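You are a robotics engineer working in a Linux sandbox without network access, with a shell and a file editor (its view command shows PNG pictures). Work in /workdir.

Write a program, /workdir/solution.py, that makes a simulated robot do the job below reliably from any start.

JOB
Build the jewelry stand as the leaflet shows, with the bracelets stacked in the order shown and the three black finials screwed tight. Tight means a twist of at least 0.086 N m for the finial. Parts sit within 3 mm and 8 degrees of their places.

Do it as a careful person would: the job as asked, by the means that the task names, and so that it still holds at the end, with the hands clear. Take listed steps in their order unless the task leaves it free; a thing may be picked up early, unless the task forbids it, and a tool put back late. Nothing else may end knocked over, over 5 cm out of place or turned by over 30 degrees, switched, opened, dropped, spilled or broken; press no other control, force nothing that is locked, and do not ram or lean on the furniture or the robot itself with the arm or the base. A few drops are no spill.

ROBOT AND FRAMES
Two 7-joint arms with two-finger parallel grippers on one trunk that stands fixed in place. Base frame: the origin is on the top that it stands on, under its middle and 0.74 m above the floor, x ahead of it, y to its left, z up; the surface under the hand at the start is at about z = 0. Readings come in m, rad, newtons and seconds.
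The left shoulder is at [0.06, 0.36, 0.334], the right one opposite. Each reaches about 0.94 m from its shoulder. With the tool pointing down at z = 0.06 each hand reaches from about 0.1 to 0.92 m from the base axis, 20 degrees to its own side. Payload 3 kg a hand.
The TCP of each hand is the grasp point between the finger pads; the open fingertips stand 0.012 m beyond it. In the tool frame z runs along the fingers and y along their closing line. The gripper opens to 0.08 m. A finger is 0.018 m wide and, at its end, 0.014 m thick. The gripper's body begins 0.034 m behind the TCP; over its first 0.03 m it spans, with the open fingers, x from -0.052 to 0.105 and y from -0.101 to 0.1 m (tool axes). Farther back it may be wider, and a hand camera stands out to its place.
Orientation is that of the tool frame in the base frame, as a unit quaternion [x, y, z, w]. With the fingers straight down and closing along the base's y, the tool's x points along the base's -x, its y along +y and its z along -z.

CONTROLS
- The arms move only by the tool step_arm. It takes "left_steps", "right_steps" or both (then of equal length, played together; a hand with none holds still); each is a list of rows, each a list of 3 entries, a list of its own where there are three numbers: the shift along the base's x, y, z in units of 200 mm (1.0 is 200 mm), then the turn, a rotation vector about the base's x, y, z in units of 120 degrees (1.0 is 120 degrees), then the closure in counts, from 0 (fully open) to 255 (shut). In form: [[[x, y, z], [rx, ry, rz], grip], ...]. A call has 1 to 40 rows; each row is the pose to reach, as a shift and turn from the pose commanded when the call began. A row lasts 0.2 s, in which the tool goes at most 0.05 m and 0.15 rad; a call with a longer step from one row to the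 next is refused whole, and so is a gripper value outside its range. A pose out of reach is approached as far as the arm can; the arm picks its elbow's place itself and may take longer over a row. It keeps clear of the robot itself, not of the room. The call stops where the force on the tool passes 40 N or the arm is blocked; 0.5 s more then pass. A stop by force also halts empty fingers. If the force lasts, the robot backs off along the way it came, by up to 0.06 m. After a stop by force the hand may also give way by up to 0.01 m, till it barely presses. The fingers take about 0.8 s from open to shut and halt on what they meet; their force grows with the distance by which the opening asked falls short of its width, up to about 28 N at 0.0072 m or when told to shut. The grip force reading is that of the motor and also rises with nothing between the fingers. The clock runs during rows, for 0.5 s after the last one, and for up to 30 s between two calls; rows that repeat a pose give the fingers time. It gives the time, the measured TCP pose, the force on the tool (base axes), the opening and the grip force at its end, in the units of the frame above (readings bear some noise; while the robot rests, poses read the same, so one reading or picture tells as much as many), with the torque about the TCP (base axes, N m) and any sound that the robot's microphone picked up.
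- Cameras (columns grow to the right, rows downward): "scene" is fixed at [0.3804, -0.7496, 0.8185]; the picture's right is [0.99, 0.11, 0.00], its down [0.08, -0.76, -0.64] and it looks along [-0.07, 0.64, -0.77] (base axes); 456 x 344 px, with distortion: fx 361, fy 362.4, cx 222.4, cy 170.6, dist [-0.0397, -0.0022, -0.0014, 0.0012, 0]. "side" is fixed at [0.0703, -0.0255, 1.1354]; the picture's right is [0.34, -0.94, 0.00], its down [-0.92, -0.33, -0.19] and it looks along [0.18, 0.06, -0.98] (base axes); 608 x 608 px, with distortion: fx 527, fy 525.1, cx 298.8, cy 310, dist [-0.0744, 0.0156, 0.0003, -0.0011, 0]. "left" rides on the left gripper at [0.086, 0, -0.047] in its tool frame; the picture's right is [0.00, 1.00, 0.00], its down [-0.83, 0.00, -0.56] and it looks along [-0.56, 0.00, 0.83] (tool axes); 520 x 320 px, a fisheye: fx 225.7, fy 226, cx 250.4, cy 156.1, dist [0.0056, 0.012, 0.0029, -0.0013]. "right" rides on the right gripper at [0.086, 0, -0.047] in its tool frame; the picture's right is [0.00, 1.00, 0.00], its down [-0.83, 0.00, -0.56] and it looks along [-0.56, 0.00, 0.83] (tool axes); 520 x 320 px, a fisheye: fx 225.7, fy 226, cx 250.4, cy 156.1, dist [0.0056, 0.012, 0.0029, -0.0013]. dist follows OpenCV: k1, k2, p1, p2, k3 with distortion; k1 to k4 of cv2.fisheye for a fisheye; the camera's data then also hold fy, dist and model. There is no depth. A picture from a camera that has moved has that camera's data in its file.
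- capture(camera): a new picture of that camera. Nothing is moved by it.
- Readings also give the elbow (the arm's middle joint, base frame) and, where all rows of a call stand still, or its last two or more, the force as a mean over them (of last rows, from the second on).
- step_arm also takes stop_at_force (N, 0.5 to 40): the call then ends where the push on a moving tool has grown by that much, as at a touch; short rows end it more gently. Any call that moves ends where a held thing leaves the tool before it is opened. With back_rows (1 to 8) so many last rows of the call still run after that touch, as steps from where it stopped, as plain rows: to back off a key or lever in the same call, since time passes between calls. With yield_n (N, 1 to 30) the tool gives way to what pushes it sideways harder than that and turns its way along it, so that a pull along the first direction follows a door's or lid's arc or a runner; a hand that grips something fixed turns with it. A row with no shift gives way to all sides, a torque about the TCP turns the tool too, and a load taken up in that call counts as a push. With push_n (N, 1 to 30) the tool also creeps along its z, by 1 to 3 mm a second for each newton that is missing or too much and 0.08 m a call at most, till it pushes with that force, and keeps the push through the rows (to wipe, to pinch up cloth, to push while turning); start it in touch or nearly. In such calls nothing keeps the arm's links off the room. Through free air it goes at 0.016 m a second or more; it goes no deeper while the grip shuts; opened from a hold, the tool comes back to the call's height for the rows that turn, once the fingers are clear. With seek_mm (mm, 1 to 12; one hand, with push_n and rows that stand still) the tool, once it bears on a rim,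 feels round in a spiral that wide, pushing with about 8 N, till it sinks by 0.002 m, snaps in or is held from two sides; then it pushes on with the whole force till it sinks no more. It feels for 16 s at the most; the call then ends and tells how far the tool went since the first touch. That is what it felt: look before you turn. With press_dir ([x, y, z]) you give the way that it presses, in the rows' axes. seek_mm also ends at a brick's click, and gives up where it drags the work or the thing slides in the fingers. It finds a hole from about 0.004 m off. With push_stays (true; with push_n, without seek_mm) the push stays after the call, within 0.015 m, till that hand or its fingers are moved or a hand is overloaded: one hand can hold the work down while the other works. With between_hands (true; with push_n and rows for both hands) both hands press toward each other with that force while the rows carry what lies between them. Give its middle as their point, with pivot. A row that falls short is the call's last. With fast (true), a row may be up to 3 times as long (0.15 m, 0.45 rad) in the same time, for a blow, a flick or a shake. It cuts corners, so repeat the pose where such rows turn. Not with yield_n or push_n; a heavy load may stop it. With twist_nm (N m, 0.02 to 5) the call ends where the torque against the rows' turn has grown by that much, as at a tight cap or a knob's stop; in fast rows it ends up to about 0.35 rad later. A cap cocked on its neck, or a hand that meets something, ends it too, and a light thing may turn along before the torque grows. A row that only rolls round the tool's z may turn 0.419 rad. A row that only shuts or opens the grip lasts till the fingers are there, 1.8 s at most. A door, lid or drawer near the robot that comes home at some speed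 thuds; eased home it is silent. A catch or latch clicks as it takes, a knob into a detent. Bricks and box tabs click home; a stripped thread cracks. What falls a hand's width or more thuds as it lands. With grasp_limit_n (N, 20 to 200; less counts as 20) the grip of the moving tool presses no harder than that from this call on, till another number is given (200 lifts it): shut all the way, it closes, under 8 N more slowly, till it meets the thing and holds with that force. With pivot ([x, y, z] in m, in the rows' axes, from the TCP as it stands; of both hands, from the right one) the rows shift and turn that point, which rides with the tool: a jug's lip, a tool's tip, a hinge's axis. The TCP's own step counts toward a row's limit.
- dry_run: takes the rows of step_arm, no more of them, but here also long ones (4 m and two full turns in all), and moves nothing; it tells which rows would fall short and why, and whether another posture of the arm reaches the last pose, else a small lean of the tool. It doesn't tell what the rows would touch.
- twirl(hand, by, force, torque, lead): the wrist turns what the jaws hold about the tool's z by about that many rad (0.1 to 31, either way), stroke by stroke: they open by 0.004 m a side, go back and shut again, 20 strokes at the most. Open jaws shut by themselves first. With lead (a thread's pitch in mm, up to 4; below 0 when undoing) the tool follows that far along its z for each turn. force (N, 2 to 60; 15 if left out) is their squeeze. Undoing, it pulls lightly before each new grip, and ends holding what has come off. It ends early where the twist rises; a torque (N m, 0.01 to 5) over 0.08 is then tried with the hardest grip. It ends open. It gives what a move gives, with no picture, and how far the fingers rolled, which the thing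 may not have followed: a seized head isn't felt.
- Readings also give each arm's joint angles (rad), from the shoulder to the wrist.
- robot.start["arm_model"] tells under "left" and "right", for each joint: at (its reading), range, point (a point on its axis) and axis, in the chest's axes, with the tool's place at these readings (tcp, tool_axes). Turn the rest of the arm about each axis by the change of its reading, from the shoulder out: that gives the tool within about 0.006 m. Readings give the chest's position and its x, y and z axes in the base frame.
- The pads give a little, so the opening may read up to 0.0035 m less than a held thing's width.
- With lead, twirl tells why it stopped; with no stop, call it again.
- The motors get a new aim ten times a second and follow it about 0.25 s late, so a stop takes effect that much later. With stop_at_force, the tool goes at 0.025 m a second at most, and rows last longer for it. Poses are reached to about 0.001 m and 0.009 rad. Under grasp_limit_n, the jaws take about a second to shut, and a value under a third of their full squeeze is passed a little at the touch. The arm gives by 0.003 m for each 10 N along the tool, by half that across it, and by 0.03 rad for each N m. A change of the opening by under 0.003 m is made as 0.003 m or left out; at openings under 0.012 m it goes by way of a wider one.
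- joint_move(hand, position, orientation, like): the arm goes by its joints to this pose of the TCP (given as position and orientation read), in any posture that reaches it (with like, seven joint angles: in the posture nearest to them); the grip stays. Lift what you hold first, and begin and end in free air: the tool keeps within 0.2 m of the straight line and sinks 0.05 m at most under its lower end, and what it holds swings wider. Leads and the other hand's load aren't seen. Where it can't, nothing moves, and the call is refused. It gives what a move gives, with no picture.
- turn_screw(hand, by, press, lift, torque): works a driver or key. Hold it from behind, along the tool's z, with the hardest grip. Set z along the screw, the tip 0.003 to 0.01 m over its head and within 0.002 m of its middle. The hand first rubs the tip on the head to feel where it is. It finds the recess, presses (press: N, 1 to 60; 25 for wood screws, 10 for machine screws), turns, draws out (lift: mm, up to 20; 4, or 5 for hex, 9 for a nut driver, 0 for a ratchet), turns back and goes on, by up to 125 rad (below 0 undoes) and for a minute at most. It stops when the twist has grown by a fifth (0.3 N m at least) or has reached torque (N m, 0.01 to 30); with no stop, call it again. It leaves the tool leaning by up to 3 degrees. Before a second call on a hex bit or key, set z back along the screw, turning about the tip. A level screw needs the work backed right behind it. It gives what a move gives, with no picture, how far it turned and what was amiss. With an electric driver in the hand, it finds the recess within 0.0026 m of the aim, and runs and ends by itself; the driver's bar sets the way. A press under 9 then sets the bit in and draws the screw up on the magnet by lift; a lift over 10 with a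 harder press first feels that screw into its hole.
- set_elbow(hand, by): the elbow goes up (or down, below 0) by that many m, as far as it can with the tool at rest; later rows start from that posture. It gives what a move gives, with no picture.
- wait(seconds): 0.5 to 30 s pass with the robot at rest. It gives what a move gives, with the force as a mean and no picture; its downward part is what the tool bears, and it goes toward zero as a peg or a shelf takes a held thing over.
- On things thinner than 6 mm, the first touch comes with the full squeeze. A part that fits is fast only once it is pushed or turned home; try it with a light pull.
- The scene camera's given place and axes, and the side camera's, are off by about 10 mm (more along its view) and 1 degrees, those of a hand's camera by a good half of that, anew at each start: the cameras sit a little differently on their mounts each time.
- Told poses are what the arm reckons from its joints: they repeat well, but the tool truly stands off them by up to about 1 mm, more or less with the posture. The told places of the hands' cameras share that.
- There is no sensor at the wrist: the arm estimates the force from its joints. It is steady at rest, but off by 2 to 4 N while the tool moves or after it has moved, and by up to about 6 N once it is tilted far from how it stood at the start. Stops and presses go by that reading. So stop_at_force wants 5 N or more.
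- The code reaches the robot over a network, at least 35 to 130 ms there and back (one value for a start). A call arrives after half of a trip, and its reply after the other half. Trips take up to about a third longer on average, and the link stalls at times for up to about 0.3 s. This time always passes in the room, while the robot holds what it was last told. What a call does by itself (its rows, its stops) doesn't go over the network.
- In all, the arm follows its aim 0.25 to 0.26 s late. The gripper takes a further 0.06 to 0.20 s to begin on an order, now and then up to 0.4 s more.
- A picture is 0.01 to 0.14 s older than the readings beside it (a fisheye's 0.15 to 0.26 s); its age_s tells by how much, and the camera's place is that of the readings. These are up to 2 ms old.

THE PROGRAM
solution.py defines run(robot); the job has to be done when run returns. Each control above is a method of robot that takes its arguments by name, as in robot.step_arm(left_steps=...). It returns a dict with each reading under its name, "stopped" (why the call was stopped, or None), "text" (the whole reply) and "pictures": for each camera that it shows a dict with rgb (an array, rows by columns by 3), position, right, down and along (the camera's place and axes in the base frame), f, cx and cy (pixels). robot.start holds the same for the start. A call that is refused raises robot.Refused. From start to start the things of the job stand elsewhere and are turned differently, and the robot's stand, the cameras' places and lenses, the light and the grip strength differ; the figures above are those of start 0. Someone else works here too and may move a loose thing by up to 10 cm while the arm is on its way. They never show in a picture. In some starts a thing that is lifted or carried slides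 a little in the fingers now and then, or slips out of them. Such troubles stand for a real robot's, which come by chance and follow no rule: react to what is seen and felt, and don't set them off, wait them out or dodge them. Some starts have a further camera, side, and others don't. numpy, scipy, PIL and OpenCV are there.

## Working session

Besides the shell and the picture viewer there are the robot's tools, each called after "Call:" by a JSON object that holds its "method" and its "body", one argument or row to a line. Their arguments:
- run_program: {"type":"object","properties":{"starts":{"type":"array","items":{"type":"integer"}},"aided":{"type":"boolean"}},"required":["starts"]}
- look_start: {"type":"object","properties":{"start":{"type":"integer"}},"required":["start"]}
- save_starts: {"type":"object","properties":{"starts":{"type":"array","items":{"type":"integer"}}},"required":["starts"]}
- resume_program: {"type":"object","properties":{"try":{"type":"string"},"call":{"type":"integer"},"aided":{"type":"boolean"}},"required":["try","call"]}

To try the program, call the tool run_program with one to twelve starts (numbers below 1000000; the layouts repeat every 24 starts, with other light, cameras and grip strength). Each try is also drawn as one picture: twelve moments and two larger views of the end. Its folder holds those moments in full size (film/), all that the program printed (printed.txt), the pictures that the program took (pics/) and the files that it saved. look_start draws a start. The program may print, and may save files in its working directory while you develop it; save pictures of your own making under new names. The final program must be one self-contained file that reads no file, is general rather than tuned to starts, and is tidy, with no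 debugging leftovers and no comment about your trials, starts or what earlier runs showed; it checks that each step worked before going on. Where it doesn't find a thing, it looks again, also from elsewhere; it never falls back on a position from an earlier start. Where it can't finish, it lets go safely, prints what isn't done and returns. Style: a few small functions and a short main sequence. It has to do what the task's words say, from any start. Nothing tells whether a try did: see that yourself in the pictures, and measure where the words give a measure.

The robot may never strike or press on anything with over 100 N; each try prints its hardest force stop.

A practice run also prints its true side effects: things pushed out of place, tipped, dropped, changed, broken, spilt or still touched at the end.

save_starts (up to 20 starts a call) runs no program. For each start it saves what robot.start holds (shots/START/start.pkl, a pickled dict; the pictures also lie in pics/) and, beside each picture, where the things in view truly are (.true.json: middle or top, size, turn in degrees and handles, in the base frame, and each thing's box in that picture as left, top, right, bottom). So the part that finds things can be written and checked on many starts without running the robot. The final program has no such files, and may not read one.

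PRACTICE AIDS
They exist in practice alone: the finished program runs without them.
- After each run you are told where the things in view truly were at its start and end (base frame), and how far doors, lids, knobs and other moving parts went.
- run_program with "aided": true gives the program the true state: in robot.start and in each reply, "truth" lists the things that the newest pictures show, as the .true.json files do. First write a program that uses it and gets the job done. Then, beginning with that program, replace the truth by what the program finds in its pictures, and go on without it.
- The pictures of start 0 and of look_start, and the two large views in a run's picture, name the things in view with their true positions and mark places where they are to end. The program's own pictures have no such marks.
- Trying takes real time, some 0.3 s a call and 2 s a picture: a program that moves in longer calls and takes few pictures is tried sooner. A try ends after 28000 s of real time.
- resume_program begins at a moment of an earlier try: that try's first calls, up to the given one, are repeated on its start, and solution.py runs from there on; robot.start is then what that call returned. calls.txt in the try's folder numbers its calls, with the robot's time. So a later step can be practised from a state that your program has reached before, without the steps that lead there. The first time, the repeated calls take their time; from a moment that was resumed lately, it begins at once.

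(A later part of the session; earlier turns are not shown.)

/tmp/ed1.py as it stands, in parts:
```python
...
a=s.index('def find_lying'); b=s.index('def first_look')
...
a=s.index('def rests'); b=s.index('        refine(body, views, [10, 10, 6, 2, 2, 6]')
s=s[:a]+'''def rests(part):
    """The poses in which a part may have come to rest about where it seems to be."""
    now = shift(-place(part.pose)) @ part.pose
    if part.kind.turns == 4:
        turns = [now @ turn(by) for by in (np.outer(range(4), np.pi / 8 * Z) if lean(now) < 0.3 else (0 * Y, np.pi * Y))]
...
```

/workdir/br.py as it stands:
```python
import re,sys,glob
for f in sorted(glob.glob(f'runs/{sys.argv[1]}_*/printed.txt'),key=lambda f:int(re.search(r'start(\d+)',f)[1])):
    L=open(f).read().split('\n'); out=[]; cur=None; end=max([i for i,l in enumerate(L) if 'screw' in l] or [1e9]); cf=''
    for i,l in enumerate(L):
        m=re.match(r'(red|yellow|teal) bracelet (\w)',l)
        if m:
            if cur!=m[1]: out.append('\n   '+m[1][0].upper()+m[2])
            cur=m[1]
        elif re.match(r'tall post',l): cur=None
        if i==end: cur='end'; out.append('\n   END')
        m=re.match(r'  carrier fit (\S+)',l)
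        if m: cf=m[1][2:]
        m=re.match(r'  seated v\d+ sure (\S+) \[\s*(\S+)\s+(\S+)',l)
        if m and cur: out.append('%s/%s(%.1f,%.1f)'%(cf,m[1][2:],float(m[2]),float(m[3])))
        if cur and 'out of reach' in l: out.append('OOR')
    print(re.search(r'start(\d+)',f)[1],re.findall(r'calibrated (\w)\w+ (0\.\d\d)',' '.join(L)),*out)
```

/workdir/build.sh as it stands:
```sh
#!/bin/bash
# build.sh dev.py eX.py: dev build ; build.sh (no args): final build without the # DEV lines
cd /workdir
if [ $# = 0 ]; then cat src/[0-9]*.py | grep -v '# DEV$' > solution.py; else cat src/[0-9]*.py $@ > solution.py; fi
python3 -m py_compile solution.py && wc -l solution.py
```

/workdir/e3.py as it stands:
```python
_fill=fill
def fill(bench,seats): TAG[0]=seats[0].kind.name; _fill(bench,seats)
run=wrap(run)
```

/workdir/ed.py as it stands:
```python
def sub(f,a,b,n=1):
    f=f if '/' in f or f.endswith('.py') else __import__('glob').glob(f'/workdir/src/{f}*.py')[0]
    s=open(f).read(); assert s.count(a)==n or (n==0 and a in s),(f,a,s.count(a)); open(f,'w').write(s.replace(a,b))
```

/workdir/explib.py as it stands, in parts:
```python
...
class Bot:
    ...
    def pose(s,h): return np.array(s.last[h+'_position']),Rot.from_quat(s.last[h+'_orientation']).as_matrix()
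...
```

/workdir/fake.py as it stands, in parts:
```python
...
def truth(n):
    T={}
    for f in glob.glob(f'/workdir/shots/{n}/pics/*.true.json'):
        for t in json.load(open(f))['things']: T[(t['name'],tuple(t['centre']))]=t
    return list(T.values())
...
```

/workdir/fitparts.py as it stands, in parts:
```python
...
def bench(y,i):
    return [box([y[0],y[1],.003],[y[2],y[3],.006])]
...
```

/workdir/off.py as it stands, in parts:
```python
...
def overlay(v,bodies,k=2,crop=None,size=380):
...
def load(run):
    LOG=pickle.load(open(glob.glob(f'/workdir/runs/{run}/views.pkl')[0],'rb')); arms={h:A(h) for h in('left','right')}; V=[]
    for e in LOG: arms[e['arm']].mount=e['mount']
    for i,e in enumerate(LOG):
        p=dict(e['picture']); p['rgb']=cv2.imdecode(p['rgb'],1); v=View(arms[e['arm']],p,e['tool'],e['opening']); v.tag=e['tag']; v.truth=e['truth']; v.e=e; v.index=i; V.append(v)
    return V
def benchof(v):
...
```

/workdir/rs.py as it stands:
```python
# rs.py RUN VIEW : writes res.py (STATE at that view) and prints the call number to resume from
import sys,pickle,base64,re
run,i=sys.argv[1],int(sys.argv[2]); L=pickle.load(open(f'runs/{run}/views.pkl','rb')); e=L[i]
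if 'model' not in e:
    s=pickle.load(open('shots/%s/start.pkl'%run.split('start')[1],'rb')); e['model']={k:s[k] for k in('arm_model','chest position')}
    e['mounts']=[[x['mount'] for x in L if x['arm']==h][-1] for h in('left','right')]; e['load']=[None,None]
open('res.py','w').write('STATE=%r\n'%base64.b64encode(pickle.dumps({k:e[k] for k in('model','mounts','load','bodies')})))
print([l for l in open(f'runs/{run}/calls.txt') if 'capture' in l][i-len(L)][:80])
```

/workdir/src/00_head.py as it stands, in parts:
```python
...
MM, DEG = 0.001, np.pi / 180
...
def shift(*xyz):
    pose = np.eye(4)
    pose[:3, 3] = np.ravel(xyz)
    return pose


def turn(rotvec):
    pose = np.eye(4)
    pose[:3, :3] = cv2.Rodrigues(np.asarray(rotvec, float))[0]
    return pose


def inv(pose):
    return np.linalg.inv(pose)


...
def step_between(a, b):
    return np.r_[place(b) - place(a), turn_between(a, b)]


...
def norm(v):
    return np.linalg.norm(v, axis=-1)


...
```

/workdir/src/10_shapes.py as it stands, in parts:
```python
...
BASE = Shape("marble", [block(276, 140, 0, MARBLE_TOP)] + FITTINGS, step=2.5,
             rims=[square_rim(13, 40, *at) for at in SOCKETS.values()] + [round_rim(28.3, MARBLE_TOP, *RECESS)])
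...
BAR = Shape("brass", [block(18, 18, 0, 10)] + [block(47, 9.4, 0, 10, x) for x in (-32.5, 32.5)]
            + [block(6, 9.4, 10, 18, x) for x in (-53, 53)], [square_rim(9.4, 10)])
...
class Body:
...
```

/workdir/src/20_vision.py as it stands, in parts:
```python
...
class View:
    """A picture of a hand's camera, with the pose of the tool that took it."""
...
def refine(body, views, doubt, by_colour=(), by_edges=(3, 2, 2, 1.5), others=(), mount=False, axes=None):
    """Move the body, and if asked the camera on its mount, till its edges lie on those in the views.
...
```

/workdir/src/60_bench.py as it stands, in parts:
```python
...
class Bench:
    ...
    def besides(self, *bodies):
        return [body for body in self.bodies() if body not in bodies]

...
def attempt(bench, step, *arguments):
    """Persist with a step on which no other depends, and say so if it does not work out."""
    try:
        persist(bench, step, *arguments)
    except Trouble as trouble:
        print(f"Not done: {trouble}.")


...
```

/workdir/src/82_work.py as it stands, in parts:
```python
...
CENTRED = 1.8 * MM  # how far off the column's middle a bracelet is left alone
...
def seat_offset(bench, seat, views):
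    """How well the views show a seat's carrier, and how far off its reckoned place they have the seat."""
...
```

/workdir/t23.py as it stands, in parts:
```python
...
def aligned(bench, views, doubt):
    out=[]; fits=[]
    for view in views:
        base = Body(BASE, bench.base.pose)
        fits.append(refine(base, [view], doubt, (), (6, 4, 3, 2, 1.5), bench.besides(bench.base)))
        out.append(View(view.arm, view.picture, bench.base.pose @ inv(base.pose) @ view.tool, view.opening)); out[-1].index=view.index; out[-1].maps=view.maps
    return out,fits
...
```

```bash
cd /workdir && for f in runs/*/views.pkl; do d=$(dirname $f); n=$(grep -c "seated v" $d/printed.txt); c=$(grep -c "def centre" $d/solution.py); echo -n "$(basename $d):$n:$c "; done; echo; grep -n "seated" runs/029_start17/printed.txt | head -30
```

```text
007_start0:0:0 007_start1:0:0 007_start10:0:0 007_start13:0:0 007_start15:0:0 007_start2:0:0 008_start11:0:0 008_start4:0:0 011_start1:0:0 011_start11:0:0 012_start1:0:0 012_start11:0:0 013_start11:0:0 015_start1:0:0 016_start1:0:0 017_start1:0:0 018_start1:0:0 019_start0:4:0 019_start11:4:0 019_start6:5:0 021_start3:13:0 022_start1:0:0 022_start12:7:0 022_start13:5:0 022_start14:6:0 022_start17:4:0 022_start19:7:0 022_start5:2:0 022_start8:3:0 023_start13:5:0 023_start17:10:0 023_start19:10:0 023_start5:7:0 023_start8:3:0 024_start32:13:0 024_start35:13:0 024_start37:13:0 024_start38:13:0 024_start44:13:0 024_start45:13:0 024_start46:13:0 025_start47:2:0 026_start26:4:0 026_start27:13:0 026_start29:13:0 026_start31:13:0 026_start33:13:0 026_start34:13:0 027_start60:13:0 027_start61:13:0 027_start67:13:0 027_start68:13:0 027_start69:13:0 027_start70:13:0 027_start71:13:0 028_start66:0:0 029_start17:13:0 029_start9:13:0 030_start17:13:2 030_start18:16:2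 030_start6:15:2 030_start9:15:2 032_start55:3:1 035_start78:2:1 037_start17:1:1 037_start19:2:1 037_start22:1:1 037_start23:2:1 038_start19:2:1 038_start22:1:1 038_start23:2:1 041_start92:0:1 042_start14:0:1 042_start20:0:1 043_start14:0:1 043_start44:0:1 
14:  seated v24 sure 0.59 [ 0.16 -0.19  0.19  0.56  0.35  0.34] cone(314,62,53 y142 t0)
24:  seated v31 sure 0.65 [-0.08 -0.46  0.32  0.25  0.45 -0.32] cone(314,14,53 y-165 t0)
39:  seated v46 sure 0.63 [-0.66  0.54  0.93  0.14 -0.2   0.69] cup(318,-47,27 y-31 t0)
49:  seated v53 sure 0.42 [ 0.07  0.06  0.26 -0.08 -0.21  0.18] column(320,138,60 y-55 t0)
59:  seated v60 sure 0.22 [-0.1  -0.05  0.08 -0.24 -0.25 -0.77] bracelet(320,138,32 y122 t0)
69:  seated v67 sure 0.25 [ 0.17  0.07  0.24 -0.07 -0.01  0.09] bracelet(320,138,48 y-79 t0)
79:  seated v74 sure 0.33 [ 0.51  0.37  0.45  0.34 -0.36 -0.19] column(320,138,60 y-55 t0) bracelet(320,139,64 y111 t0)
88:  seated v81 sure 0.26 [-0.47 -0.5  -0.24 -0.18 -0.07  0.01] post(394,140,129 y-90 t0)
101:  seated v88 sure 0.17 [ 0.15 -0.38  0.08 -0.19 -0.1  -0.57] post(394,50,109 y-180 t0)
115:  seated v95 sure 0.21 [ 1.8  -0.15 -0.05 -0.06 -0.63  1.79] post(394,-40,89 y-180 t0)
128:  seated v111 sure 0.27 [-0.46  0.21 -0.69  0.08  0.2  -0.4 ] bar(395,-39,143 y90 t0)
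141:  seated v127 sure 0.34 [ 0.29 -0.09 -0.39  0.07  0.09 -0.35] bar(394,50,183 y-90 t0)
150:  seated v136 sure 0.40 [ 0.43  0.11 -0.33 -0.04  0.25  0.51] bar(394,141,223 y90 t0)
```

```bash
cd /workdir && time python3 t23.py 030_start17 030_start18 030_start6 030_start9 2>&1 | cut -c1-150; grep -h "seated" runs/030_start18/printed.txt | cut -c1-190 | tail -13
```

```text
== 030_start17
== 030_start18
57 l r  | 0.79 0.33 [-0.5 -1.6  0.3]  | 0.81 0.35 [-0.5 -1.8  0.1]
77 r y  | 0.67 0.28 [-0.9  0.4  0.2]  | 0.78 0.40 [-0.6  0.1  0.2]
== 030_start6
71 r y  | 0.73 0.52 [-0.6  0.3  0.9]  | 0.79 0.46 [0.  0.3 0.6]
== 030_start9
75 r y  | 0.50 0.42 [-0.2 -0.5  0. ]  | 0.76 0.57 [-0.6 -0.7  0.3]
  seated v45 sure 0.62 [ 0.34 -0.79  0.8  -0.07 -0.17 -0.14] cup(319,51,27 y-130 t0)
  seated v52 sure 0.22 [-2.75 -2.05  0.12 -0.44 -0.07 -0.13] bracelet(318,235,32 y-60 t0)
  seated v53 sure 0.33 [-3.04 -2.48  0.35 -0.52 -0.35  0.07] bracelet(318,235,32 y-60 t0)
  seated v55 sure 0.41 [-0.19 -2.11  0.4   0.2  -0.49 -0.43] bracelet(320,236,32 y-59 t0)
  seated v57 sure 0.32 [-0.42 -1.45  0.27 -0.41 -0.29  0.79] bracelet(320,236,32 y-59 t0)
  seated v65 sure 0.27 [-1.63 -3.4   0.28 -0.26 -0.19  0.22] bracelet(319,234,48 y37 t0)
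  seated v66 sure 0.28 [-1.68 -3.44  0.3  -0.32 -0.08 -0.48] bracelet(319,234,48 y37 t0)
  seated v68 sure 0.34 [-0.63  0.42  0.31  0.2  -0.16 -0.17] bracelet(320,238,48 y37 t0)
  seated v76 sure 0.07 [ 1.71 -2.95  0.01  0.12  0.21  0.74] column(320,238,60 y9 t0) bracelet(321,243,64 y-23 t0)
  seated v77 sure 0.10 [-0.94 -1.02 -0.22  0.06 -0.07  1.59] column(320,238,60 y9 t0) bracelet(321,243,64 y-23 t0)
  seated v91 sure 0.19 [-0.84  2.99  0.42 -0.34 -0.54  0.96] column(320,239,60 y9 t0) bracelet(320,241,64 y-22 t0)
  seated v92 sure 0.24 [-0.63  3.47  0.95 -0.51 -0.79  0.51] column(320,239,60 y9 t0) bracelet(320,241,64 y-22 t0)
  seated v94 sure 0.42 [ 0.03 -0.52  0.8   0.5  -0.47 -0.36] column(320,239,60 y9 t0) bracelet(320,238,64 y-23 t0)
real	0m13.672s
user	0m13.122s
sys	0m0.416s
```

```bash
cd /workdir && cat ed.py && python3 - <<'E'
from ed import sub
sub('82','''CENTRED = 1.8 * MM  # how far off the column's middle a bracelet is left alone
''','''CENTRED = 1.8 * MM  # how far off the column's middle a bracelet is left alone while it lies on top
STILL_CENTRED = 2.3 * MM  # and at the end, when a push on it would drag the others along
''')
sub('82','''def misfit(bench, part, views):
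''','''def aligned(bench, view):
    """A view whose pose, which the arm reckons a little wrongly, is set right by where it shows the base."""
    base = Body(BASE, bench.base.pose)
    refine(base, [view], [2, 2, 2, 0.7, 0.7, 0.7], (), (6, 4, 3, 2, 1.5), bench.besides(bench.base))
    return View(view.arm, view.picture, bench.base.pose @ inv(base.pose) @ view.tool, view.opening)


def misfit(bench, part, views):
''')
sub('82','''    kind, home = part.kind, part.seat.home
    fit, offset = seat_offset(bench, part.seat, views)
''','''    kind, home = part.kind, part.seat.home
    index = views[0].index  # DEV
    views = [aligned(bench, view) if kind.play else view for view in views]
    views[0].index = index  # DEV
    fit, offset = seat_offset(bench, part.seat, views)
''')
sub('82','def centre(bench, bracelet):','def centre(bench, bracelet, tolerance):')
sub('82','if norm(off) < CENTRED:','if norm(off) < tolerance:')
sub('82','''        attempt(bench, centre, part)
    return True''','''        attempt(bench, centre, part, CENTRED)
    return True''')
sub('90','attempt(bench, centre, part)','attempt(bench, centre, part, STILL_CENTRED)')
E
./build.sh dev.py e3.py; cat src/00_head.py | sed -n 1,30p
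```

```text
def sub(f,a,b,n=1):
    f=f if '/' in f or f.endswith('.py') else __import__('glob').glob(f'/workdir/src/{f}*.py')[0]
    s=open(f).read(); assert s.count(a)==n or (n==0 and a in s),(f,a,s.count(a)); open(f,'w').write(s.replace(a,b))
2177 solution.py
"""Builds the jewelry stand as its leaflet shows, guided by the two hand cameras."""
from dataclasses import dataclass
from itertools import islice, product

import cv2
import numpy as np
from scipy.optimize import linear_sum_assignment
from scipy.sparse.csgraph import dijkstra
from scipy.spatial import ConvexHull, cKDTree
from scipy.spatial.transform import Rotation

MM, DEG = 0.001, np.pi / 180
X, Y, Z = np.eye(3)
CHANCE = np.random.default_rng(0)


class Trouble(Exception):
    """A step did not work out."""


class Refusal(Trouble):
    """The robot would not make a move."""


class Slip(Trouble):
    """A part has left the fingers."""


# ------------------------------------------------------------------ poses (4 x 4 matrices)
```

Call:
{"method": "run_program", "body": {
  "starts": [95,93,85],
  "aided": true
}}

```text
start 95: the program ran to its end; ended at 2153 s after 1164 calls; force stops 0; side effects: none; picture: runs/044_start95/film.png
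truly, at the start (base frame, m): marble base middle [0.296, 0.0, 0.026], turned -90.0 degrees; bracelet column middle [0.328, -0.218, 0.042], turned 146.0 degrees; resin bracelet middle [0.206, -0.319, 0.014], turned -180.0 degrees; resin bracelet middle [0.236, -0.215, 0.014], turned -90.0 degrees; resin bracelet middle [0.428, -0.312, 0.014], turned 178.0 degrees; ring cone middle [0.423, 0.074, 0.035], turned -97.0 degrees; ring cone middle [0.416, 0.03, 0.035], turned -90.0 degrees; earring cup middle [0.415, -0.107, 0.015], turned -102.0 degrees; tall brass post middle [0.391, 0.255, 0.111], turned -90.0 degrees; necklace bar middle [0.252, 0.262, 0.015], turned 178.0 degrees; medium brass post middle [0.391, 0.31, 0.091], turned -90.0 degrees; necklace bar middle [0.269, 0.388, 0.015], turned 89.0 degrees; short brass post middle [0.391, 0.2, 0.071], turned -90.0 degrees; necklace bar middle [0.151, 0.145, 0.014], turned -173.0 degrees; finial middle [0.195, 0.059, 0.018], turned 82.0 degrees; finial middle [0.151, 0.216, 0.012], turned -173.0 degrees
truly, at the end (base frame, m): marble base middle [0.296, 0.0, 0.026], turned -90.0 degrees; bracelet column middle [0.27, 0.089, 0.06], turned 132.0 degrees; resin bracelet middle [0.271, 0.089, 0.032], turned 78.0 degrees; resin bracelet middle [0.271, 0.087, 0.048], turned 104.0 degrees; resin bracelet middle [0.271, 0.089, 0.064], turned -122.0 degrees; ring cone middle [0.264, 0.012, 0.053], turned 171.0 degrees; ring cone middle [0.264, -0.035, 0.053], turned -165.0 degrees; earring cup middle [0.268, -0.097, 0.027], turned -61.0 degrees; tall brass post middle [0.344, 0.09, 0.129], turned 87.0 degrees; necklace bar middle [0.344, 0.09, 0.223], turned -88.0 degrees; medium brass post middle [0.344, 0.0,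 0.109], turned -177.0 degrees; necklace bar middle [0.344, 0.001, 0.183], turned -91.0 degrees; short brass post middle [0.344, -0.09, 0.089], turned 93.0 degrees; necklace bar middle [0.344, -0.09, 0.143], turned 89.0 degrees; finial middle [0.344, 0.09, 0.235], turned 142.0 degrees; finial middle [0.344, 0.0, 0.195], turned 161.0 degrees

start 93: the program ran to its end; ended at 1742 s after 1025 calls; force stops 0; side effects: none; picture: runs/044_start93/film.png
truly, at the start (base frame, m): marble base middle [0.322, 0.131, 0.026], turned -101.0 degrees; bracelet column middle [0.472, -0.058, 0.042], turned -91.0 degrees; resin bracelet middle [0.197, -0.225, 0.012], turned 41.0 degrees; resin bracelet middle [0.131, -0.11, 0.008], turned -9.0 degrees; resin bracelet middle [0.406, -0.188, 0.014], turned -21.0 degrees; ring cone middle [0.473, 0.225, 0.035], turned -176.0 degrees; ring cone middle [0.364, -0.064, 0.035], turned -83.0 degrees; earring cup middle [0.464, 0.075, 0.015], turned -90.0 degrees; tall brass post middle [0.441, 0.405, 0.111], turned -90.0 degrees; necklace bar middle [0.217, 0.455, 0.015], turned -111.0 degrees; medium brass post middle [0.441, 0.46, 0.091], turned -90.0 degrees; necklace bar middle [0.342, 0.554, 0.014], turned 11.0 degrees; short brass post middle [0.441, 0.35, 0.071], turned -90.0 degrees; necklace bar middle [0.33, 0.435, 0.022], turned -145.0 degrees; finial middle [0.476, 0.422, 0.018], turned -78.0 degrees; finial middle [0.205, 0.586, 0.012], turned 41.0 degrees
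truly, at the end (base frame, m): marble base middle [0.322, 0.131, 0.026], turned -101.0 degrees; bracelet column middle [0.313, 0.223, 0.06], turned -24.0 degrees; resin bracelet middle [0.313, 0.222, 0.032], turned 45.0 degrees; resin bracelet middle [0.314, 0.222, 0.048], turned -15.0 degrees; resin bracelet middle [0.315, 0.223, 0.064], turned 88.0 degrees; ring cone middle [0.284, 0.102, 0.053], turned 112.0 degrees; ring cone middle [0.293, 0.149, 0.053], turned -153.0 degrees; earring cup middle [0.277, 0.041, 0.027], turned -148.0 degrees; tall brass post middle [0.387, 0.21, 0.129], turned -101.0 degrees; necklace bar middle [0.387, 0.21, 0.223], turned 79.0 degrees; medium brass post middle [0.369, 0.122, 0.109], turned -14.0 degrees; necklace bar middle [0.352, 0.034, 0.143], turned -103.0 degrees; short brass post middle [0.352, 0.034, 0.089], turned -9.0 degrees; necklace bar middle [0.369, 0.122, 0.183], turned -101.0 degrees; finial middle [0.369, 0.122, 0.195], turned -20.0 degrees; finial middle [0.387, 0.21, 0.235], turned -107.0 degrees

start 85: the program ran to its end; ended at 1876 s after 1060 calls; force stops 0; side effects: none; picture: runs/044_start85/film.png
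truly, at the start (base frame, m): marble base middle [0.346, 0.05, 0.026], turned -90.0 degrees; bracelet column middle [0.467, -0.128, 0.042], turned -109.0 degrees; resin bracelet middle [0.126, -0.152, 0.008], turned -31.0 degrees; resin bracelet middle [0.25, -0.304, 0.014], turned -105.0 degrees; resin bracelet middle [0.455, -0.346, 0.014], turned -79.0 degrees; ring cone middle [0.48, 0.17, 0.035], turned -17.0 degrees; ring cone middle [0.458, 0.041, 0.035], turned 127.0 degrees; earring cup middle [0.464, -0.025, 0.015], turned -90.0 degrees; tall brass post middle [0.441, 0.305, 0.111], turned -90.0 degrees; necklace bar middle [0.235, 0.316, 0.019], turned -58.0 degrees; medium brass post middle [0.441, 0.36, 0.091], turned -90.0 degrees; necklace bar middle [0.306, 0.29, 0.023], turned -90.0 degrees; short brass post middle [0.441, 0.25, 0.071], turned -90.0 degrees; necklace bar middle [0.379, 0.317, 0.022], turned 130.0 degrees; finial middle [0.398, 0.483, 0.012], turned -86.0 degrees; finial middle [0.317, 0.447, 0.018], turned -126.0 degrees
truly, at the end (base frame, m): marble base middle [0.346, 0.05, 0.026], turned -90.0 degrees; bracelet column middle [0.321, 0.138, 0.06], turned -24.0 degrees; resin bracelet middle [0.322, 0.139, 0.032], turned -120.0 degrees; resin bracelet middle [0.322, 0.139, 0.048], turned 166.0 degrees; resin bracelet middle [0.321, 0.139, 0.064], turned 175.0 degrees; ring cone middle [0.314, 0.014, 0.053], turned -66.0 degrees; ring cone middle [0.315, 0.062, 0.053], turned 108.0 degrees; earring cup middle [0.319, -0.047, 0.027], turned -30.0 degrees; tall brass post middle [0.395, 0.14, 0.129], turned -89.0 degrees; necklace bar middle [0.395, 0.14, 0.223], turned -91.0 degrees; medium brass post middle [0.394, 0.05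, 0.109], turned -178.0 degrees; necklace bar middle [0.394, 0.05, 0.183], turned 88.0 degrees; short brass post middle [0.394, -0.04, 0.089], turned -178.0 degrees; necklace bar middle [0.394, -0.04, 0.143], turned -93.0 degrees; finial middle [0.394, -0.04, 0.155], turned -93.0 degrees; finial middle [0.395, 0.14, 0.235], turned -33.0 degrees
```

```bash
cd /workdir && python3 br.py 044; grep -h "Not done\|Trying\|turned over" runs/044_*/printed.txt; for s in 95 93; do grep "seated" runs/044_start$s/printed.txt | grep bracelet | cut -c1-140; done; ls -la runs/044_start95
```

```text
85 [('l', '0.83'), ('r', '0.80')] 
   Rl 85/42(1.0,0.8) 84/39(1.0,1.2) 
   Yr 84/44(1.1,0.6) 84/37(1.0,0.8) 
   Tr 85/35(0.6,1.1) 82/28(0.5,1.3) 
   END 81/34(1.0,1.0) 78/41(0.8,0.8) 83/27(0.6,1.3)
93 [('l', '0.77'), ('r', '0.77')] 
   Rl 84/32(-0.2,0.1) 75/27(-1.3,-0.4) 
   Yl 75/29(-0.9,-1.1) 80/25(-0.6,-0.6) 
   Tr 82/30(0.4,0.7) 83/22(0.6,1.2) 
   END 69/22(-0.8,-0.7) 69/05(-0.6,-0.9) 68/07(-0.5,-0.8) 67/06(-0.6,-1.0) 69/19(-0.5,-1.1) 74/25(0.3,0.9)
95 [('l', '0.78'), ('r', '0.83')] 
   Rr 91/42(0.6,-0.3) 78/31(0.8,0.5) 
   Yl 74/37(0.6,-0.5) 77/40(0.6,-0.9) 
   Tr 87/35(-0.1,0.8) 78/23(0.2,1.1) 
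   END 73/19(0.8,0.2) 73/37(0.7,-0.5) 72/30(0.5,1.0)
Trying again: the red bracelet is not where it was.
Trying again: the yellow bracelet does not show in the middle of the column.
Trying again: the yellow bracelet does not show in the middle of the column.
Trying again: the yellow bracelet does not show in the middle of the column.
Trying again: the column has moved.
  turned over 0.41 0.47
Trying again: the fingers missed the bar.
  turned over 0.44 0.45
  seated v70 sure 0.42 [ 0.58 -0.33  0.47] bracelet(271,88,32 y78 t0)
  seated v71 sure 0.31 [ 0.85  0.54 -0.02] bracelet(271,88,32 y78 t0)
  seated v81 sure 0.37 [ 0.63 -0.49  0.31] bracelet(271,87,48 y104 t0)
  seated v82 sure 0.40 [ 0.59 -0.94  0.44] bracelet(271,87,48 y104 t0)
  seated v92 sure 0.35 [-0.06  0.8   0.7 ] column(270,89,60 y132 t0) bracelet(271,89,64 y-122 t0)
  seated v93 sure 0.23 [0.22 1.11 0.77] column(270,89,60 y132 t0) bracelet(271,89,64 y-122 t0)
  seated v208 sure 0.19 [0.79 0.24 0.03] bracelet(271,89,32 y78 t0)
  seated v212 sure 0.37 [ 0.68 -0.46 -0.22] bracelet(271,87,48 y104 t0)
  seated v216 sure 0.30 [0.5  0.99 0.58] column(270,89,60 y132 t0) bracelet(271,89,64 y-122 t0)
  seated v52 sure 0.32 [-0.17  0.12  0.28] bracelet(313,222,32 y45 t0)
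  seated v53 sure 0.27 [-1.31 -0.42  0.56] bracelet(313,222,32 y45 t0)
  seated v63 sure 0.29 [-0.93 -1.11  0.23] bracelet(313,221,48 y-15 t0)
  seated v64 sure 0.25 [-0.59 -0.58  0.26] bracelet(313,221,48 y-15 t0)
  seated v74 sure 0.30 [0.44 0.68 0.37] column(313,223,60 y-23 t0) bracelet(314,223,64 y88 t0)
  seated v75 sure 0.22 [0.61 1.23 1.18] column(313,223,60 y-23 t0) bracelet(314,223,64 y88 t0)
  seated v174 sure 0.22 [-0.83 -0.69 -0.1 ] bracelet(313,222,32 y45 t0)
  seated v178 sure 0.05 [-0.55 -0.92  0.03] bracelet(314,222,48 y-15 t0)
  seated v182 sure 0.07 [-0.52 -0.83  0.01] bracelet(314,222,48 y-15 t0)
  seated v186 sure 0.06 [-0.57 -0.96  0.05] bracelet(314,222,48 y-15 t0)
  seated v190 sure 0.19 [-0.5  -1.13 -0.03] bracelet(314,222,48 y-15 t0)
  seated v194 sure 0.25 [0.32 0.89 0.62] column(313,223,60 y-24 t0) bracelet(315,223,64 y88 t0)
total 54720
drwxr-xr-x   4 agent agent     4096 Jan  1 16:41 .
drwxr-xr-x 195 agent agent     4096 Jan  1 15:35 ..
-rw-r--r--   1 agent agent    24273 Jan  1  1970 calls.txt
drwxr-xr-x   2 agent agent     4096 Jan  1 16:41 film
-rw-r--r--   1 agent agent  1465351 Jan  1  1970 film.png
drwxr-xr-x   2 agent agent    20480 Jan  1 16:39 pics
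-rw-r--r--   1 agent agent    16183 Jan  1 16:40 printed.txt
-rw-r--r--   1 agent agent   108179 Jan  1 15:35 solution.py
-rw-r--r--   1 agent agent 54380832 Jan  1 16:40 views.pkl
```

```bash
cd /workdir && grep -l "turned over" runs/044_*/printed.txt; grep -n -B6 -A22 "turned over 0.41" runs/044_start95/printed.txt | cut -c1-200; grep -n -B6 -A14 "turned over 0.44" runs/044_start95/printed.txt | cut -c1-200
```

```text
runs/044_start95/printed.txt
159-  gripped [ 0.11 -0.1   0.69 -0.03 -0.08 -0.03] [1.2 1.2 3.3] 0.0175 True
160-  carrier fit 0.71 [ 0.24  0.16 -0.  ] v147
161-  peck left -0.5 [ 1.3  3.7 -0.1] [ 0.18  0.05 -0.53 -0.03 -0.    0.25]
162-  carrier fit 0.58 [ 0.7  -1.08  0.  ] v149
163-  seated v149 sure 0.28 [0.21 0.27 0.22] bar(344,0,183 y-90 t0)
164-bar left [251.61 267.98  11.18]
165:  turned over 0.41 0.47
166-  settle v150 fit 0.44 lean 167.2 off flat 36.0 [250.47 264.89   6.79]
167-  hover v154 sure 0.24 pitch 22
168-  gripped [ 1.38 -1.04  2.46  0.12  0.66  0.  ] [ 1.5  1.1 10.8] 0.0067 False
169-Trying again: the fingers missed the bar.
170-  base gain False [-0.23  0.22  0.   -0.   -0.   -0.01]
171-  leaflet fit 0.35 [-4.05  1.47 -1.  ] [-2.32  0.89]
172-  stock bar 0.13 fini 0.45 fini 0.52 fini 0.42
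173-  seen bar 0.12 [246. 247.  10.] 2;
174-bar left [245.76 247.3   10.13]
175-  turned over 0.44 0.45
176-  settle v161 fit 0.47 lean 171.7 off flat 29.4 [242.39 243.85   6.52]
177-  hover v165 sure 0.10 pitch 44
178-  gripped [ 0.1  -0.27  0.42 -0.   -0.2  -0.34] [ 1.  -0.4  1.7] 0.0173 False
179-  !! lift stopped [26.54 12.16 30.34] [ 1.4 -0.1  1.2]
180-  set down [ 255.04 -247.71   15.23] lean 172 -0.7321623917315792
181-bar left [ 255.04 -247.71   15.23]
182-  settle v168 fit 0.51 lean 0.5 off flat 0.7 [ 255.5  -249.7    15.32]
183-  hover v172 sure 0.26 pitch -0
184-  gripped [-0.16 -0.51  0.1  -0.   -0.   -0.09] [ 1.3 -0.3  1.3] 0.0177 True
185-  carrier fit 0.52 [ 0.59  0.8  -0.  ] v174
186-  peck left -0.7 [1.7 0.4 1.1] [-0.07 -0.66 -0.74  0.02 -0.07 -0.17]
187-  carrier fit 0.47 [ 1.78 -0.02  0.  ] v176
169-Trying again: the fingers missed the bar.
170-  base gain False [-0.23  0.22  0.   -0.   -0.   -0.01]
171-  leaflet fit 0.35 [-4.05  1.47 -1.  ] [-2.32  0.89]
172-  stock bar 0.13 fini 0.45 fini 0.52 fini 0.42
173-  seen bar 0.12 [246. 247.  10.] 2;
174-bar left [245.76 247.3   10.13]
175:  turned over 0.44 0.45
176-  settle v161 fit 0.47 lean 171.7 off flat 29.4 [242.39 243.85   6.52]
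177-  hover v165 sure 0.10 pitch 44
178-  gripped [ 0.1  -0.27  0.42 -0.   -0.2  -0.34] [ 1.  -0.4  1.7] 0.0173 False
179-  !! lift stopped [26.54 12.16 30.34] [ 1.4 -0.1  1.2]
180-  set down [ 255.04 -247.71   15.23] lean 172 -0.7321623917315792
181-bar left [ 255.04 -247.71   15.23]
182-  settle v168 fit 0.51 lean 0.5 off flat 0.7 [ 255.5  -249.7    15.32]
183-  hover v172 sure 0.26 pitch -0
184-  gripped [-0.16 -0.51  0.1  -0.   -0.   -0.09] [ 1.3 -0.3  1.3] 0.0177 True
185-  carrier fit 0.52 [ 0.59  0.8  -0.  ] v174
186-  peck left -0.7 [1.7 0.4 1.1] [-0.07 -0.66 -0.74  0.02 -0.07 -0.17]
187-  carrier fit 0.47 [ 1.78 -0.02  0.  ] v176
188-  seated v176 sure 0.21 [-0.03  1.8  -0.44] bar(344,90,223 y-90 t0)
189-finial left [456.21 269.21  13.73]
```

```bash
cd /workdir && cat mont.py; cat t22.py; cat > t25.py <<'E'
from off import *
V=load('044_start95')
ims=[]
for i in (150,151,152,153,161,162,163,164):
    v=V[i]; T=v.truth if isinstance(v.truth,list) else v.truth['things']
    t=min([t for t in T if 'bar' in t['name']],key=lambda t:norm(np.array(t['centre'])-[.25,.26,.01])); print(i,t['centre'],t['yaw'],t['tilt'])
    b=Body(BAR,shift(t['centre'])@turn(t['yaw']*DEG*Z)@shift(-BAR.middle))
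    ims.append(overlay(v,[],3,b,380))
im=np.vstack([np.hstack(ims[:4]),np.hstack(ims[4:])]); cv2.imwrite('v/a.png',im[...,::-1])
E
python3 t25.py
```

```text
import sys,pickle,numpy as np,cv2
from PIL import Image
def mont(ims,out,cols=3,scale=1,labels=None,rot=False):
    L=[]
    for i,im in enumerate(ims):
        im=np.asarray(im,np.uint8)
        if rot: im=im[::-1,::-1]
        im=cv2.resize(im,None,fx=scale,fy=scale,interpolation=cv2.INTER_CUBIC if scale>=1 else cv2.INTER_AREA)
        cv2.putText(im,str(labels[i] if labels else i),(3,16),0,0.55,(0,255,255),2); L.append(im)
    h=max(a.shape[0] for a in L); w=max(a.shape[1] for a in L)
    W=np.zeros((h*((len(L)+cols-1)//cols),w*cols,3),np.uint8)
    for i,a in enumerate(L): W[h*(i//cols):h*(i//cols)+a.shape[0],w*(i%cols):w*(i%cols)+a.shape[1]]=a
    Image.fromarray(W).save(out)
# knob tests on logged bars
from off import *
import re,io,contextlib
OVER=shift(0,0,.01)@turn(np.pi*X); C={}
def samples(run):
    f=f'/tmp/bars_{run}.pkl'
    if os.path.exists(f): return pickle.load(open(f,'rb'))
    V=load(run); txt=open(f'runs/{run}/printed.txt').read(); out=[]
    for i,x,y,z in re.findall(r'settle v(\d+) .*\[\s*(\S+)\s+(\S+)\s+(\S+)\s*\]',txt):
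        i=int(i)
        if V[i].tag!='bar' or i+4>len(V): continue
        b=benchof(V[i]); c=np.array([x,y,z],float)*MM; p=min([p for p in b.loose if p.shape is BAR],key=lambda p:norm(p.middle-c)); W=V[i:i+4]
        with contextlib.redirect_stdout(io.StringIO()): ff=settle(b,p,W)
        if ff>.35: out.append((i,p.pose,[(w.arm.mount,w.picture,w.tool,w.opening) for w in W]))
    pickle.dump(out,open(f,'wb')); return out
import os
def knob_edges(pose,W):
    s=[]
    for w in W:
        pts,_,gap,clear,_=edge_matches(Body(BAR,pose),w,2,False,[]); z=carried(inv(pose),pts)[:,2]
        s+=list((clear*np.exp(-.5*(gap/.9)**2))[z>.013])
    return np.mean(s or [0])
def knob_colour(pose,W):
    K=carried(pose,BAR.skin[BAR.skin[:,2]>.012]); other=Body(BAR,pose@OVER); s=[]
    for w in W:
        eye=place(w.eye); m=w.sees(K)&~other.hides(eye,eye+(K-eye)*1.3)
        s+=list(sampled(w.likeness('brass'),w.pixels(K)[None])[0][m])
    return np.mean(s or [0])
if __name__=='__main__':
  for run in sys.argv[1:]:
    out=[]
    for i,pose,ws in samples(run):
        W=[]
        for m,p,t,o in ws: a=A('left'); a.mount=m; W.append(View(a,p,t,o))
        out.append('%d l%d e%02.0f/%02.0f c%02.0f/%02.0f'%(i,lean(pose)/DEG,*[100*f(q,W) for f in(knob_edges,knob_colour) for q in (pose,pose@OVER)]))
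    print(run[4:],*out,sep=' | ',flush=True)
150 [0.252, 0.262, 0.015] 178.0 0
151 [0.252, 0.262, 0.015] 178.0 0
152 [0.252, 0.262, 0.015] 178.0 0
153 [0.252, 0.262, 0.015] 178.0 0
161 [0.246, 0.242, 0.015] -154.0 0
162 [0.246, 0.242, 0.015] -154.0 0
163 [0.246, 0.242, 0.015] -154.0 0
164 [0.246, 0.242, 0.015] -154.0 0
```

View /workdir/v/a.png

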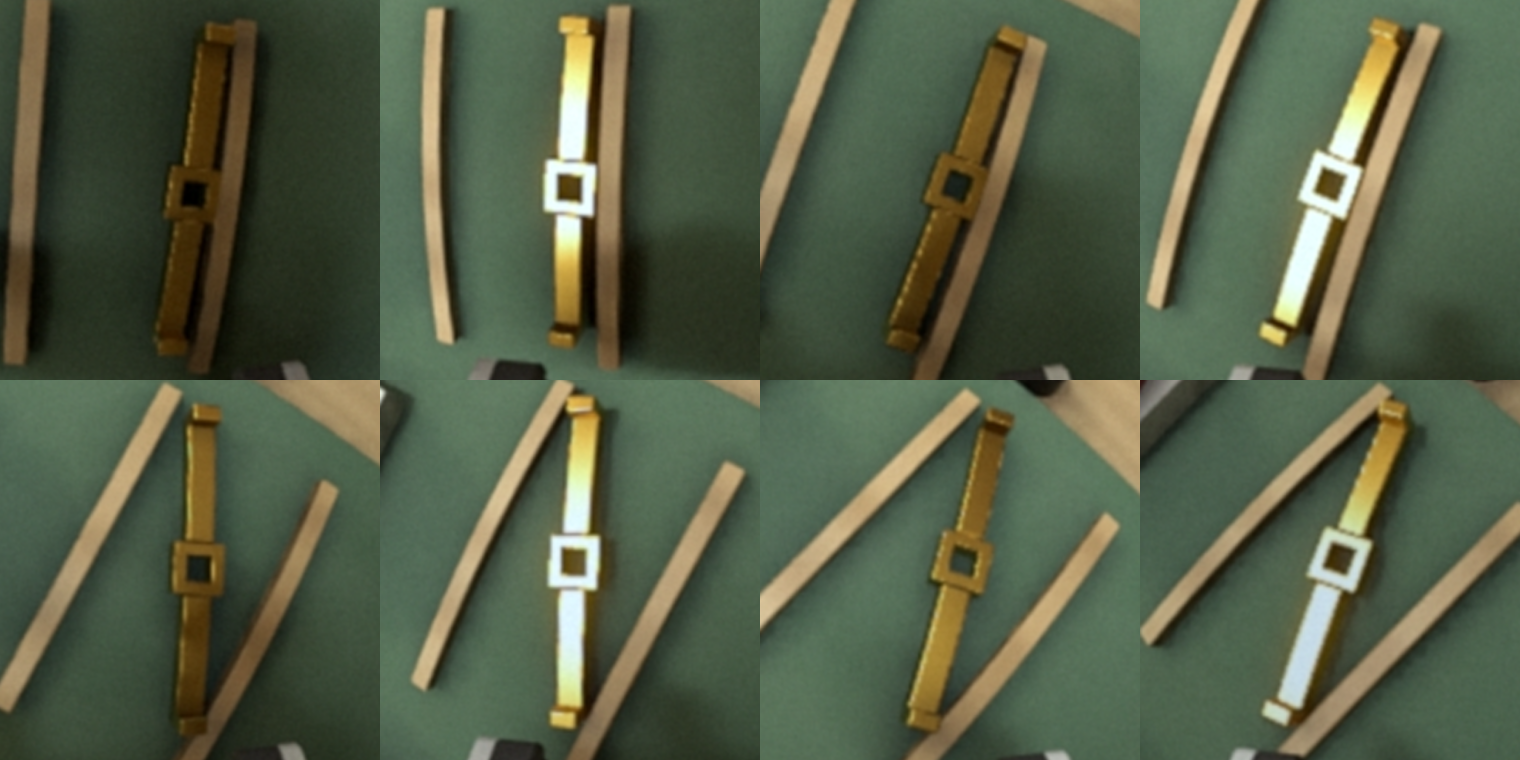

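```bash
cd /workdir && cat > t26.py <<'E'
from off import *
V=load(sys.argv[1]); U=np.array([MM]*3+[DEG]*3)
for i in map(int,sys.argv[2:]):
    v=V[i]; b=benchof(V[max(i,20)]); base=Body(BASE,b.base.pose)
    f0=refine(Body(BASE,b.base.pose),[v],[.01]*6,(),(1.5,),b.besides(b.base) if i>20 else ())
    f=refine(base,[v],[3,3,3,1,1,1],(),(6,4,3,2,1.5),b.besides(b.base) if i>20 else ())
    eye=b.base.pose@inv(base.pose)@v.eye
    d=step_between(np.eye(4),inv(v.eye)@eye)/U
    print(i,v.arm.name[0],'%.2f %.2f'%(f0,f),'cam frame',d,'base',step_between(b.base.pose,base.pose)/U,'q',np.round(v.e['joints'][v.arm.name=='right'],1))
E
python3 t26.py 044_start95 2 3 4 5 6 7 8 9 10 11 82 83 84 85 208 209 210 211; grep calibrated runs/044_start95/printed.txt
```

```text
2 l 0.50 0.83 cam frame [-2.2  1.2 -1.7  0.1  0.2 -1.4] base [-0.9  1.1 -1.7 -0.2 -0.1 -1.4] q [0.5 0.1 0.3 2.2 0.4 1.3 0.6]
3 l 0.39 0.79 cam frame [-3.7  2.3 -1.6  0.3  0.7 -1.5] base [-0.7  0.6 -1.9  0.3 -0.1 -1.7] q [ 0.8 -0.1  0.3  2.6  0.2  0.6  1.8]
4 l 0.44 0.79 cam frame [-2.2  1.8 -1.   0.1  0.4 -1.5] base [-0.7  1.1 -1.3 -0.1 -0.  -1.6] q [0.9 0.1 0.1 2.3 0.1 1.  0.1]
5 l 0.38 0.80 cam frame [-1.6  0.8 -1.9 -0.1  0.6 -1.5] base [-1.4  0.7 -2.3 -0.  -0.3 -1.6] q [ 0.8 -0.2  0.   2.7  0.   0.6 -1.1]
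6 l 0.43 0.83 cam frame [-3.6 -0.9 -1.7 -0.2  0.8 -1.5] base [-0.8  0.5 -1.6  0.2 -0.2 -1.7] q [ 0.9 -0.1  0.   2.7 -0.4  0.5 -2. ]
7 r 0.83 0.83 cam frame [ 0.4 -0.1 -0.2 -0.  -0.  -0.1] base [-0.2 -0.1 -0.2  0.   0.  -0.1] q [0.6 0.1 0.2 2.2 0.4 1.3 0.6]
8 r 0.79 0.82 cam frame [-0.6  1.5 -0.1  0.3  0.   0. ] base [ 0.2  0.3 -0.2 -0.3 -0.2 -0. ] q [ 1.1 -0.1 -0.   2.6  0.1  0.6  1.8]
9 r 0.87 0.87 cam frame [ 0.1  0.1  0.1  0.   0.  -0. ] base [ 0.1 -0.1  0.1  0.  -0.  -0. ] q [ 1.   0.1 -0.   2.3  0.1  1.   0.1]
10 r 0.87 0.88 cam frame [ 0.1  0.7  0.   0.1 -0.1 -0. ] base [-0.1 -0.1 -0.1  0.1  0.1  0. ] q [ 0.9 -0.2 -0.1  2.7 -0.   0.6 -1. ]
11 r 0.84 0.84 cam frame [ 0.5  0.1 -0.2  0.  -0.1  0. ] base [-0.2  0.1 -0.1 -0.1  0.   0.1] q [ 0.9 -0.1  0.1  2.7 -0.3  0.5 -2. ]
82 l 0.35 0.75 cam frame [-2.5  2.  -0.9  0.2  0.6 -1.5] base [-1.2 -0.9 -1.2  0.  -0.4 -1.6] q [ 1.1 -0.1 -0.1  2.9 -0.   0.4  0.2]
83 l 0.34 0.75 cam frame [-2.5  1.  -1.6 -0.1  0.9 -1.4] base [-3.4  0.7 -2.2  0.1  0.  -1.7] q [ 1.  -0.1 -0.2  2.9 -0.1  0.4 -0.1]
84 l 0.34 0.78 cam frame [-2.8  1.6 -0.7 -0.   0.8 -1.5] base [-2.   0.2 -1.7  0.2  0.  -1.7] q [ 1.  -0.  -0.   2.8  0.   0.4  0.9]
85 l 0.37 0.73 cam frame [-3.   2.4 -2.1  0.2  0.9 -1.4] base [-4.   0.3 -2.8  0.  -0.2 -1.7] q [ 0.9 -0.2 -0.1  3.  -0.1  0.4  0.7]
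208 l 0.46 0.68 cam frame [-3.2  1.1 -1.6  0.1  0.6 -1.4] base [-1.3  0.7 -1.9  0.3  0.1 -1.5] q [ 0.9 -0.2  0.1  2.7  0.1  0.7  1.7]
209 l 0.37 0.77 cam frame [-3.   1.1 -2.3  0.3  0.7 -1.4] base [-1.8 -0.3 -2.3  0.4 -0.2 -1.5] q [ 1.  -0.6  0.1  3.   0.1  0.7  1.7]
210 l 0.46 0.65 cam frame [-3.3  1.3 -1.4  0.1  0.7 -1.3] base [-1.2  0.7 -1.8  0.3  0.3 -1.4] q [-0.  -0.2  1.2  2.6  0.   0.7  2. ]
211 l 0.36 0.76 cam frame [-2.6  1.4 -2.4  0.4  0.6 -1.4] base [-1.7  0.1 -3.   0.6  0.2 -1.4] q [ 0.4 -0.5  1.   2.8  0.4  0.8  1.9]
calibrated left 0.7803247549103838 [ 93.77   4.15 -50.56] [295.13   0.71  23.87] 0.21015008514592887
calibrated right 0.8395499316560673 [ 82.89   1.75 -35.4 ] [296.01  -0.1   25.52] 0.0670064400639684
```

```bash
cd /workdir && cat > t27.py <<'E'
from off import *
U=np.array([MM]*3+[DEG]*3)
for run in sys.argv[1:]:
    V=load(run); b=benchof(V[20]); L,R=V[2:7],V[7:12]
    if not all(v.arm.name=='left' for v in L) or not all(v.arm.name=='right' for v in R): print(run,'skip'); continue
    print(run)
    for W in (L,R):
        arm=W[0].arm; m0=arm.mount; base=Body(BASE,b.base.pose); refine(base,W,[5,5,5,3,3,5],(),(6,4,3,2,1.5)); s=' %s now'%arm.name[0]+str(step_between(b.base.pose,base.pose)/U)
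        for k in range(3): f=refine(base,W,[20,20,5,3,3,5],(),(4,3,2,2,1.5),mount=True)
        s+=' more %.2f %s'%(f,step_between(b.base.pose,base.pose)/U)
        arm.mount=m0; base=Body(BASE,b.base.pose); f=refine(base,W,[.01]*6,(),(8,6,4,3,2,2,1.5),mount=True); s+=' fixed %.2f'%f
        for k in range(3): f=refine(base,W,[20,20,5,3,3,5],(),(4,3,2,2,1.5),mount=True)
        print(s,'free %.2f %s'%(f,step_between(b.base.pose,base.pose)/U))
E
python3 t27.py 044_start95 044_start93 044_start85 030_start9 027_start60 027_start61 027_start67; cat src/40_arm.py | sed -n 1,40p
```

```text
044_start95
 l now[-0.8  0.8 -1.7  0.1 -0.2 -1.6] more 0.78 [-0.8  0.8 -1.7  0.1 -0.2 -1.6] fixed 0.63 free 0.78 [-0.8  0.8 -1.7  0.1 -0.2 -1.6]
 r now[-0.  0.  0. -0. -0. -0.] more 0.84 [-0. -0.  0. -0.  0. -0.] fixed 0.84 free 0.84 [ 0.  0.  0. -0. -0.  0.]
044_start93
 l now[-0.7  0.4  0.6  0.  -0.   0.1] more 0.77 [-0.6  0.4  0.7  0.  -0.   0.1] fixed 0.67 free 0.77 [-0.6  0.4  0.7  0.  -0.   0.1]
 r now[ 0.  0.  0. -0. -0.  0.] more 0.78 [-0.  0. -0.  0.  0.  0.] fixed 0.78 free 0.78 [ 0.  0.  0. -0. -0. -0.]
044_start85
 l now[-0.7  0.4 -0.6  0.   0.1  1. ] more 0.84 [-0.7  0.4 -0.6  0.   0.1  1. ] fixed 0.75 free 0.84 [-0.7  0.4 -0.6  0.   0.1  1. ]
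 r now[-0. -0. -0.  0.  0. -0.] more 0.80 [-0.  0.  0. -0.  0. -0.] fixed 0.80 free 0.80 [-0.  0. -0. -0. -0. -0.]
030_start9
 l now[-0.6  0.2  1.6  0.  -0.1  0.4] more 0.78 [-0.6  0.2  1.6  0.  -0.1  0.4] fixed 0.68 free 0.78 [-0.6  0.2  1.7  0.  -0.1  0.4]
 r now[ 0. -0. -0. -0. -0.  0.] more 0.79 [ 0.  0.  0.  0.  0. -0.] fixed 0.79 free 0.79 [ 0.  0. -0. -0.  0.  0.]
027_start60
 l now[-0.2  0.1  0.4  0.1  0.1 -0.1] more 0.82 [-0.2  0.1  0.4  0.1  0.1 -0.1] fixed 0.80 free 0.82 [-0.2  0.1  0.4  0.1  0.1 -0.1]
 r now[-0. -0. -0.  0.  0. -0.] more 0.83 [-0. -0.  0.  0. -0. -0.] fixed 0.83 free 0.83 [ 0. -0.  0.  0. -0. -0.]
027_start61
 l now[-0.1  0.5 -0.8 -0.   0.   0.3] more 0.83 [-0.1  0.5 -0.8 -0.   0.   0.3] fixed 0.77 free 0.83 [-0.1  0.5 -0.8 -0.   0.   0.3]
 r now[-0. -0. -0.  0.  0. -0.] more 0.82 [-0. -0. -0.  0.  0.  0.] fixed 0.82 free 0.82 [-0. -0. -0.  0.  0. -0.]
027_start67
 l now[-0.1  0.1  1.  -0.1  0.   0.1] more 0.82 [-0.1  0.1  1.  -0.1  0.   0.1] fixed 0.81 free 0.82 [-0.1  0.1  1.  -0.1  0.   0.1]
 r now[ 0.  0.  0. -0. -0. -0.] more 0.80 [ 0. -0. -0. -0. -0. -0.] fixed 0.80 free 0.80 [-0.  0. -0. -0. -0. -0.]
# ------------------------------------------------------------------ one arm

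WIDE = 0.08
# The hand as boxes in the tool's frame (mm): low and high x, y and z.
HAND_BOXES = [(-24, 24, -103, 103, -45, -33.5), (-33, 33, -105, 105, -104, -42), (-54, -30, -19, 19, -84, -42.5),
              (30, 85, -12, 12, -99, -62), (76, 106, -20, 20, -75, -47), (85, 116, -20, 20, -87, -59),
              (-45, 45, -45, 45, -160, -96), (-72, -20, -72, 72, -155, -118), (-8, 8, -97, 97, -125, -104)]
FINGER_BOXES = [(-9, 9, 0, 14, -8, 12), (-10.5, 10.5, 0, 21, -20, -5), (-11, 11, 0, 27, -36, -18)]
# The links as balls: the joint that they ride on, their middle and their radius (mm).
LINK_BALLS = [(1, 0, 60, 0, 75), (1, 0, -60, 0, 75), (1, 0, 0, 110, 75), (1, 0, 0, 210, 70),
              (3, 0, 50, 0, 72), (3, 0, -50, 0, 72), (3, -82, 0, 100, 70), (3, -82, 0, 190, 75), (3, -82, 0, 280, 90),
              (4, 0, 55, 0, 62), (4, 0, -55, 0, 62), (6, 0, 0, -35, 58), (6, 0, 0, 40, 55)]
HAND_BALLS = [(6, 0, y, 140, 55) for y in (-70, 0, 70)] + [(6, 90, 0, 140, 45), (6, 0, 0, 190, 60)]
BALLS = LINK_BALLS + HAND_BALLS


def hand_boxes(opening):
    """The hand's boxes as low and high corners."""
    hand, finger = (np.reshape(boxes, (-1, 3, 2)).transpose(0, 2, 1) * MM for boxes in (HAND_BOXES, FINGER_BOXES))
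    finger = finger + opening / 2 * Y
    return np.sort(np.r_[hand, finger, finger * [1, -1, 1]], axis=1)


def hand_corners(opening):
    return hand_boxes(opening)[:, list(product((0, 1), repeat=3)), range(3)].reshape(-1, 3)


class Arm:
    """The controls and readings of one arm, and what it holds."""

    def __init__(self, robot, name):
        self.robot, self.name = robot, name
        self.linkage = Linkage(robot.start["arm_model"][name], robot.start["chest position"])
        self.closure, self.load, self.well_held = 0, None, False
        self.gripped = self.hold = None  # the load's pose in the hand, as it was gripped and as last seen
        self.read(robot.start)
        self.hover = self.tool
        eye = np.eye(4)
        eye[:3] = np.transpose([robot.start["pictures"][name][key] for key in ("right", "down", "along", "position")])
        self.mount = inv(self.tool) @ eye
```

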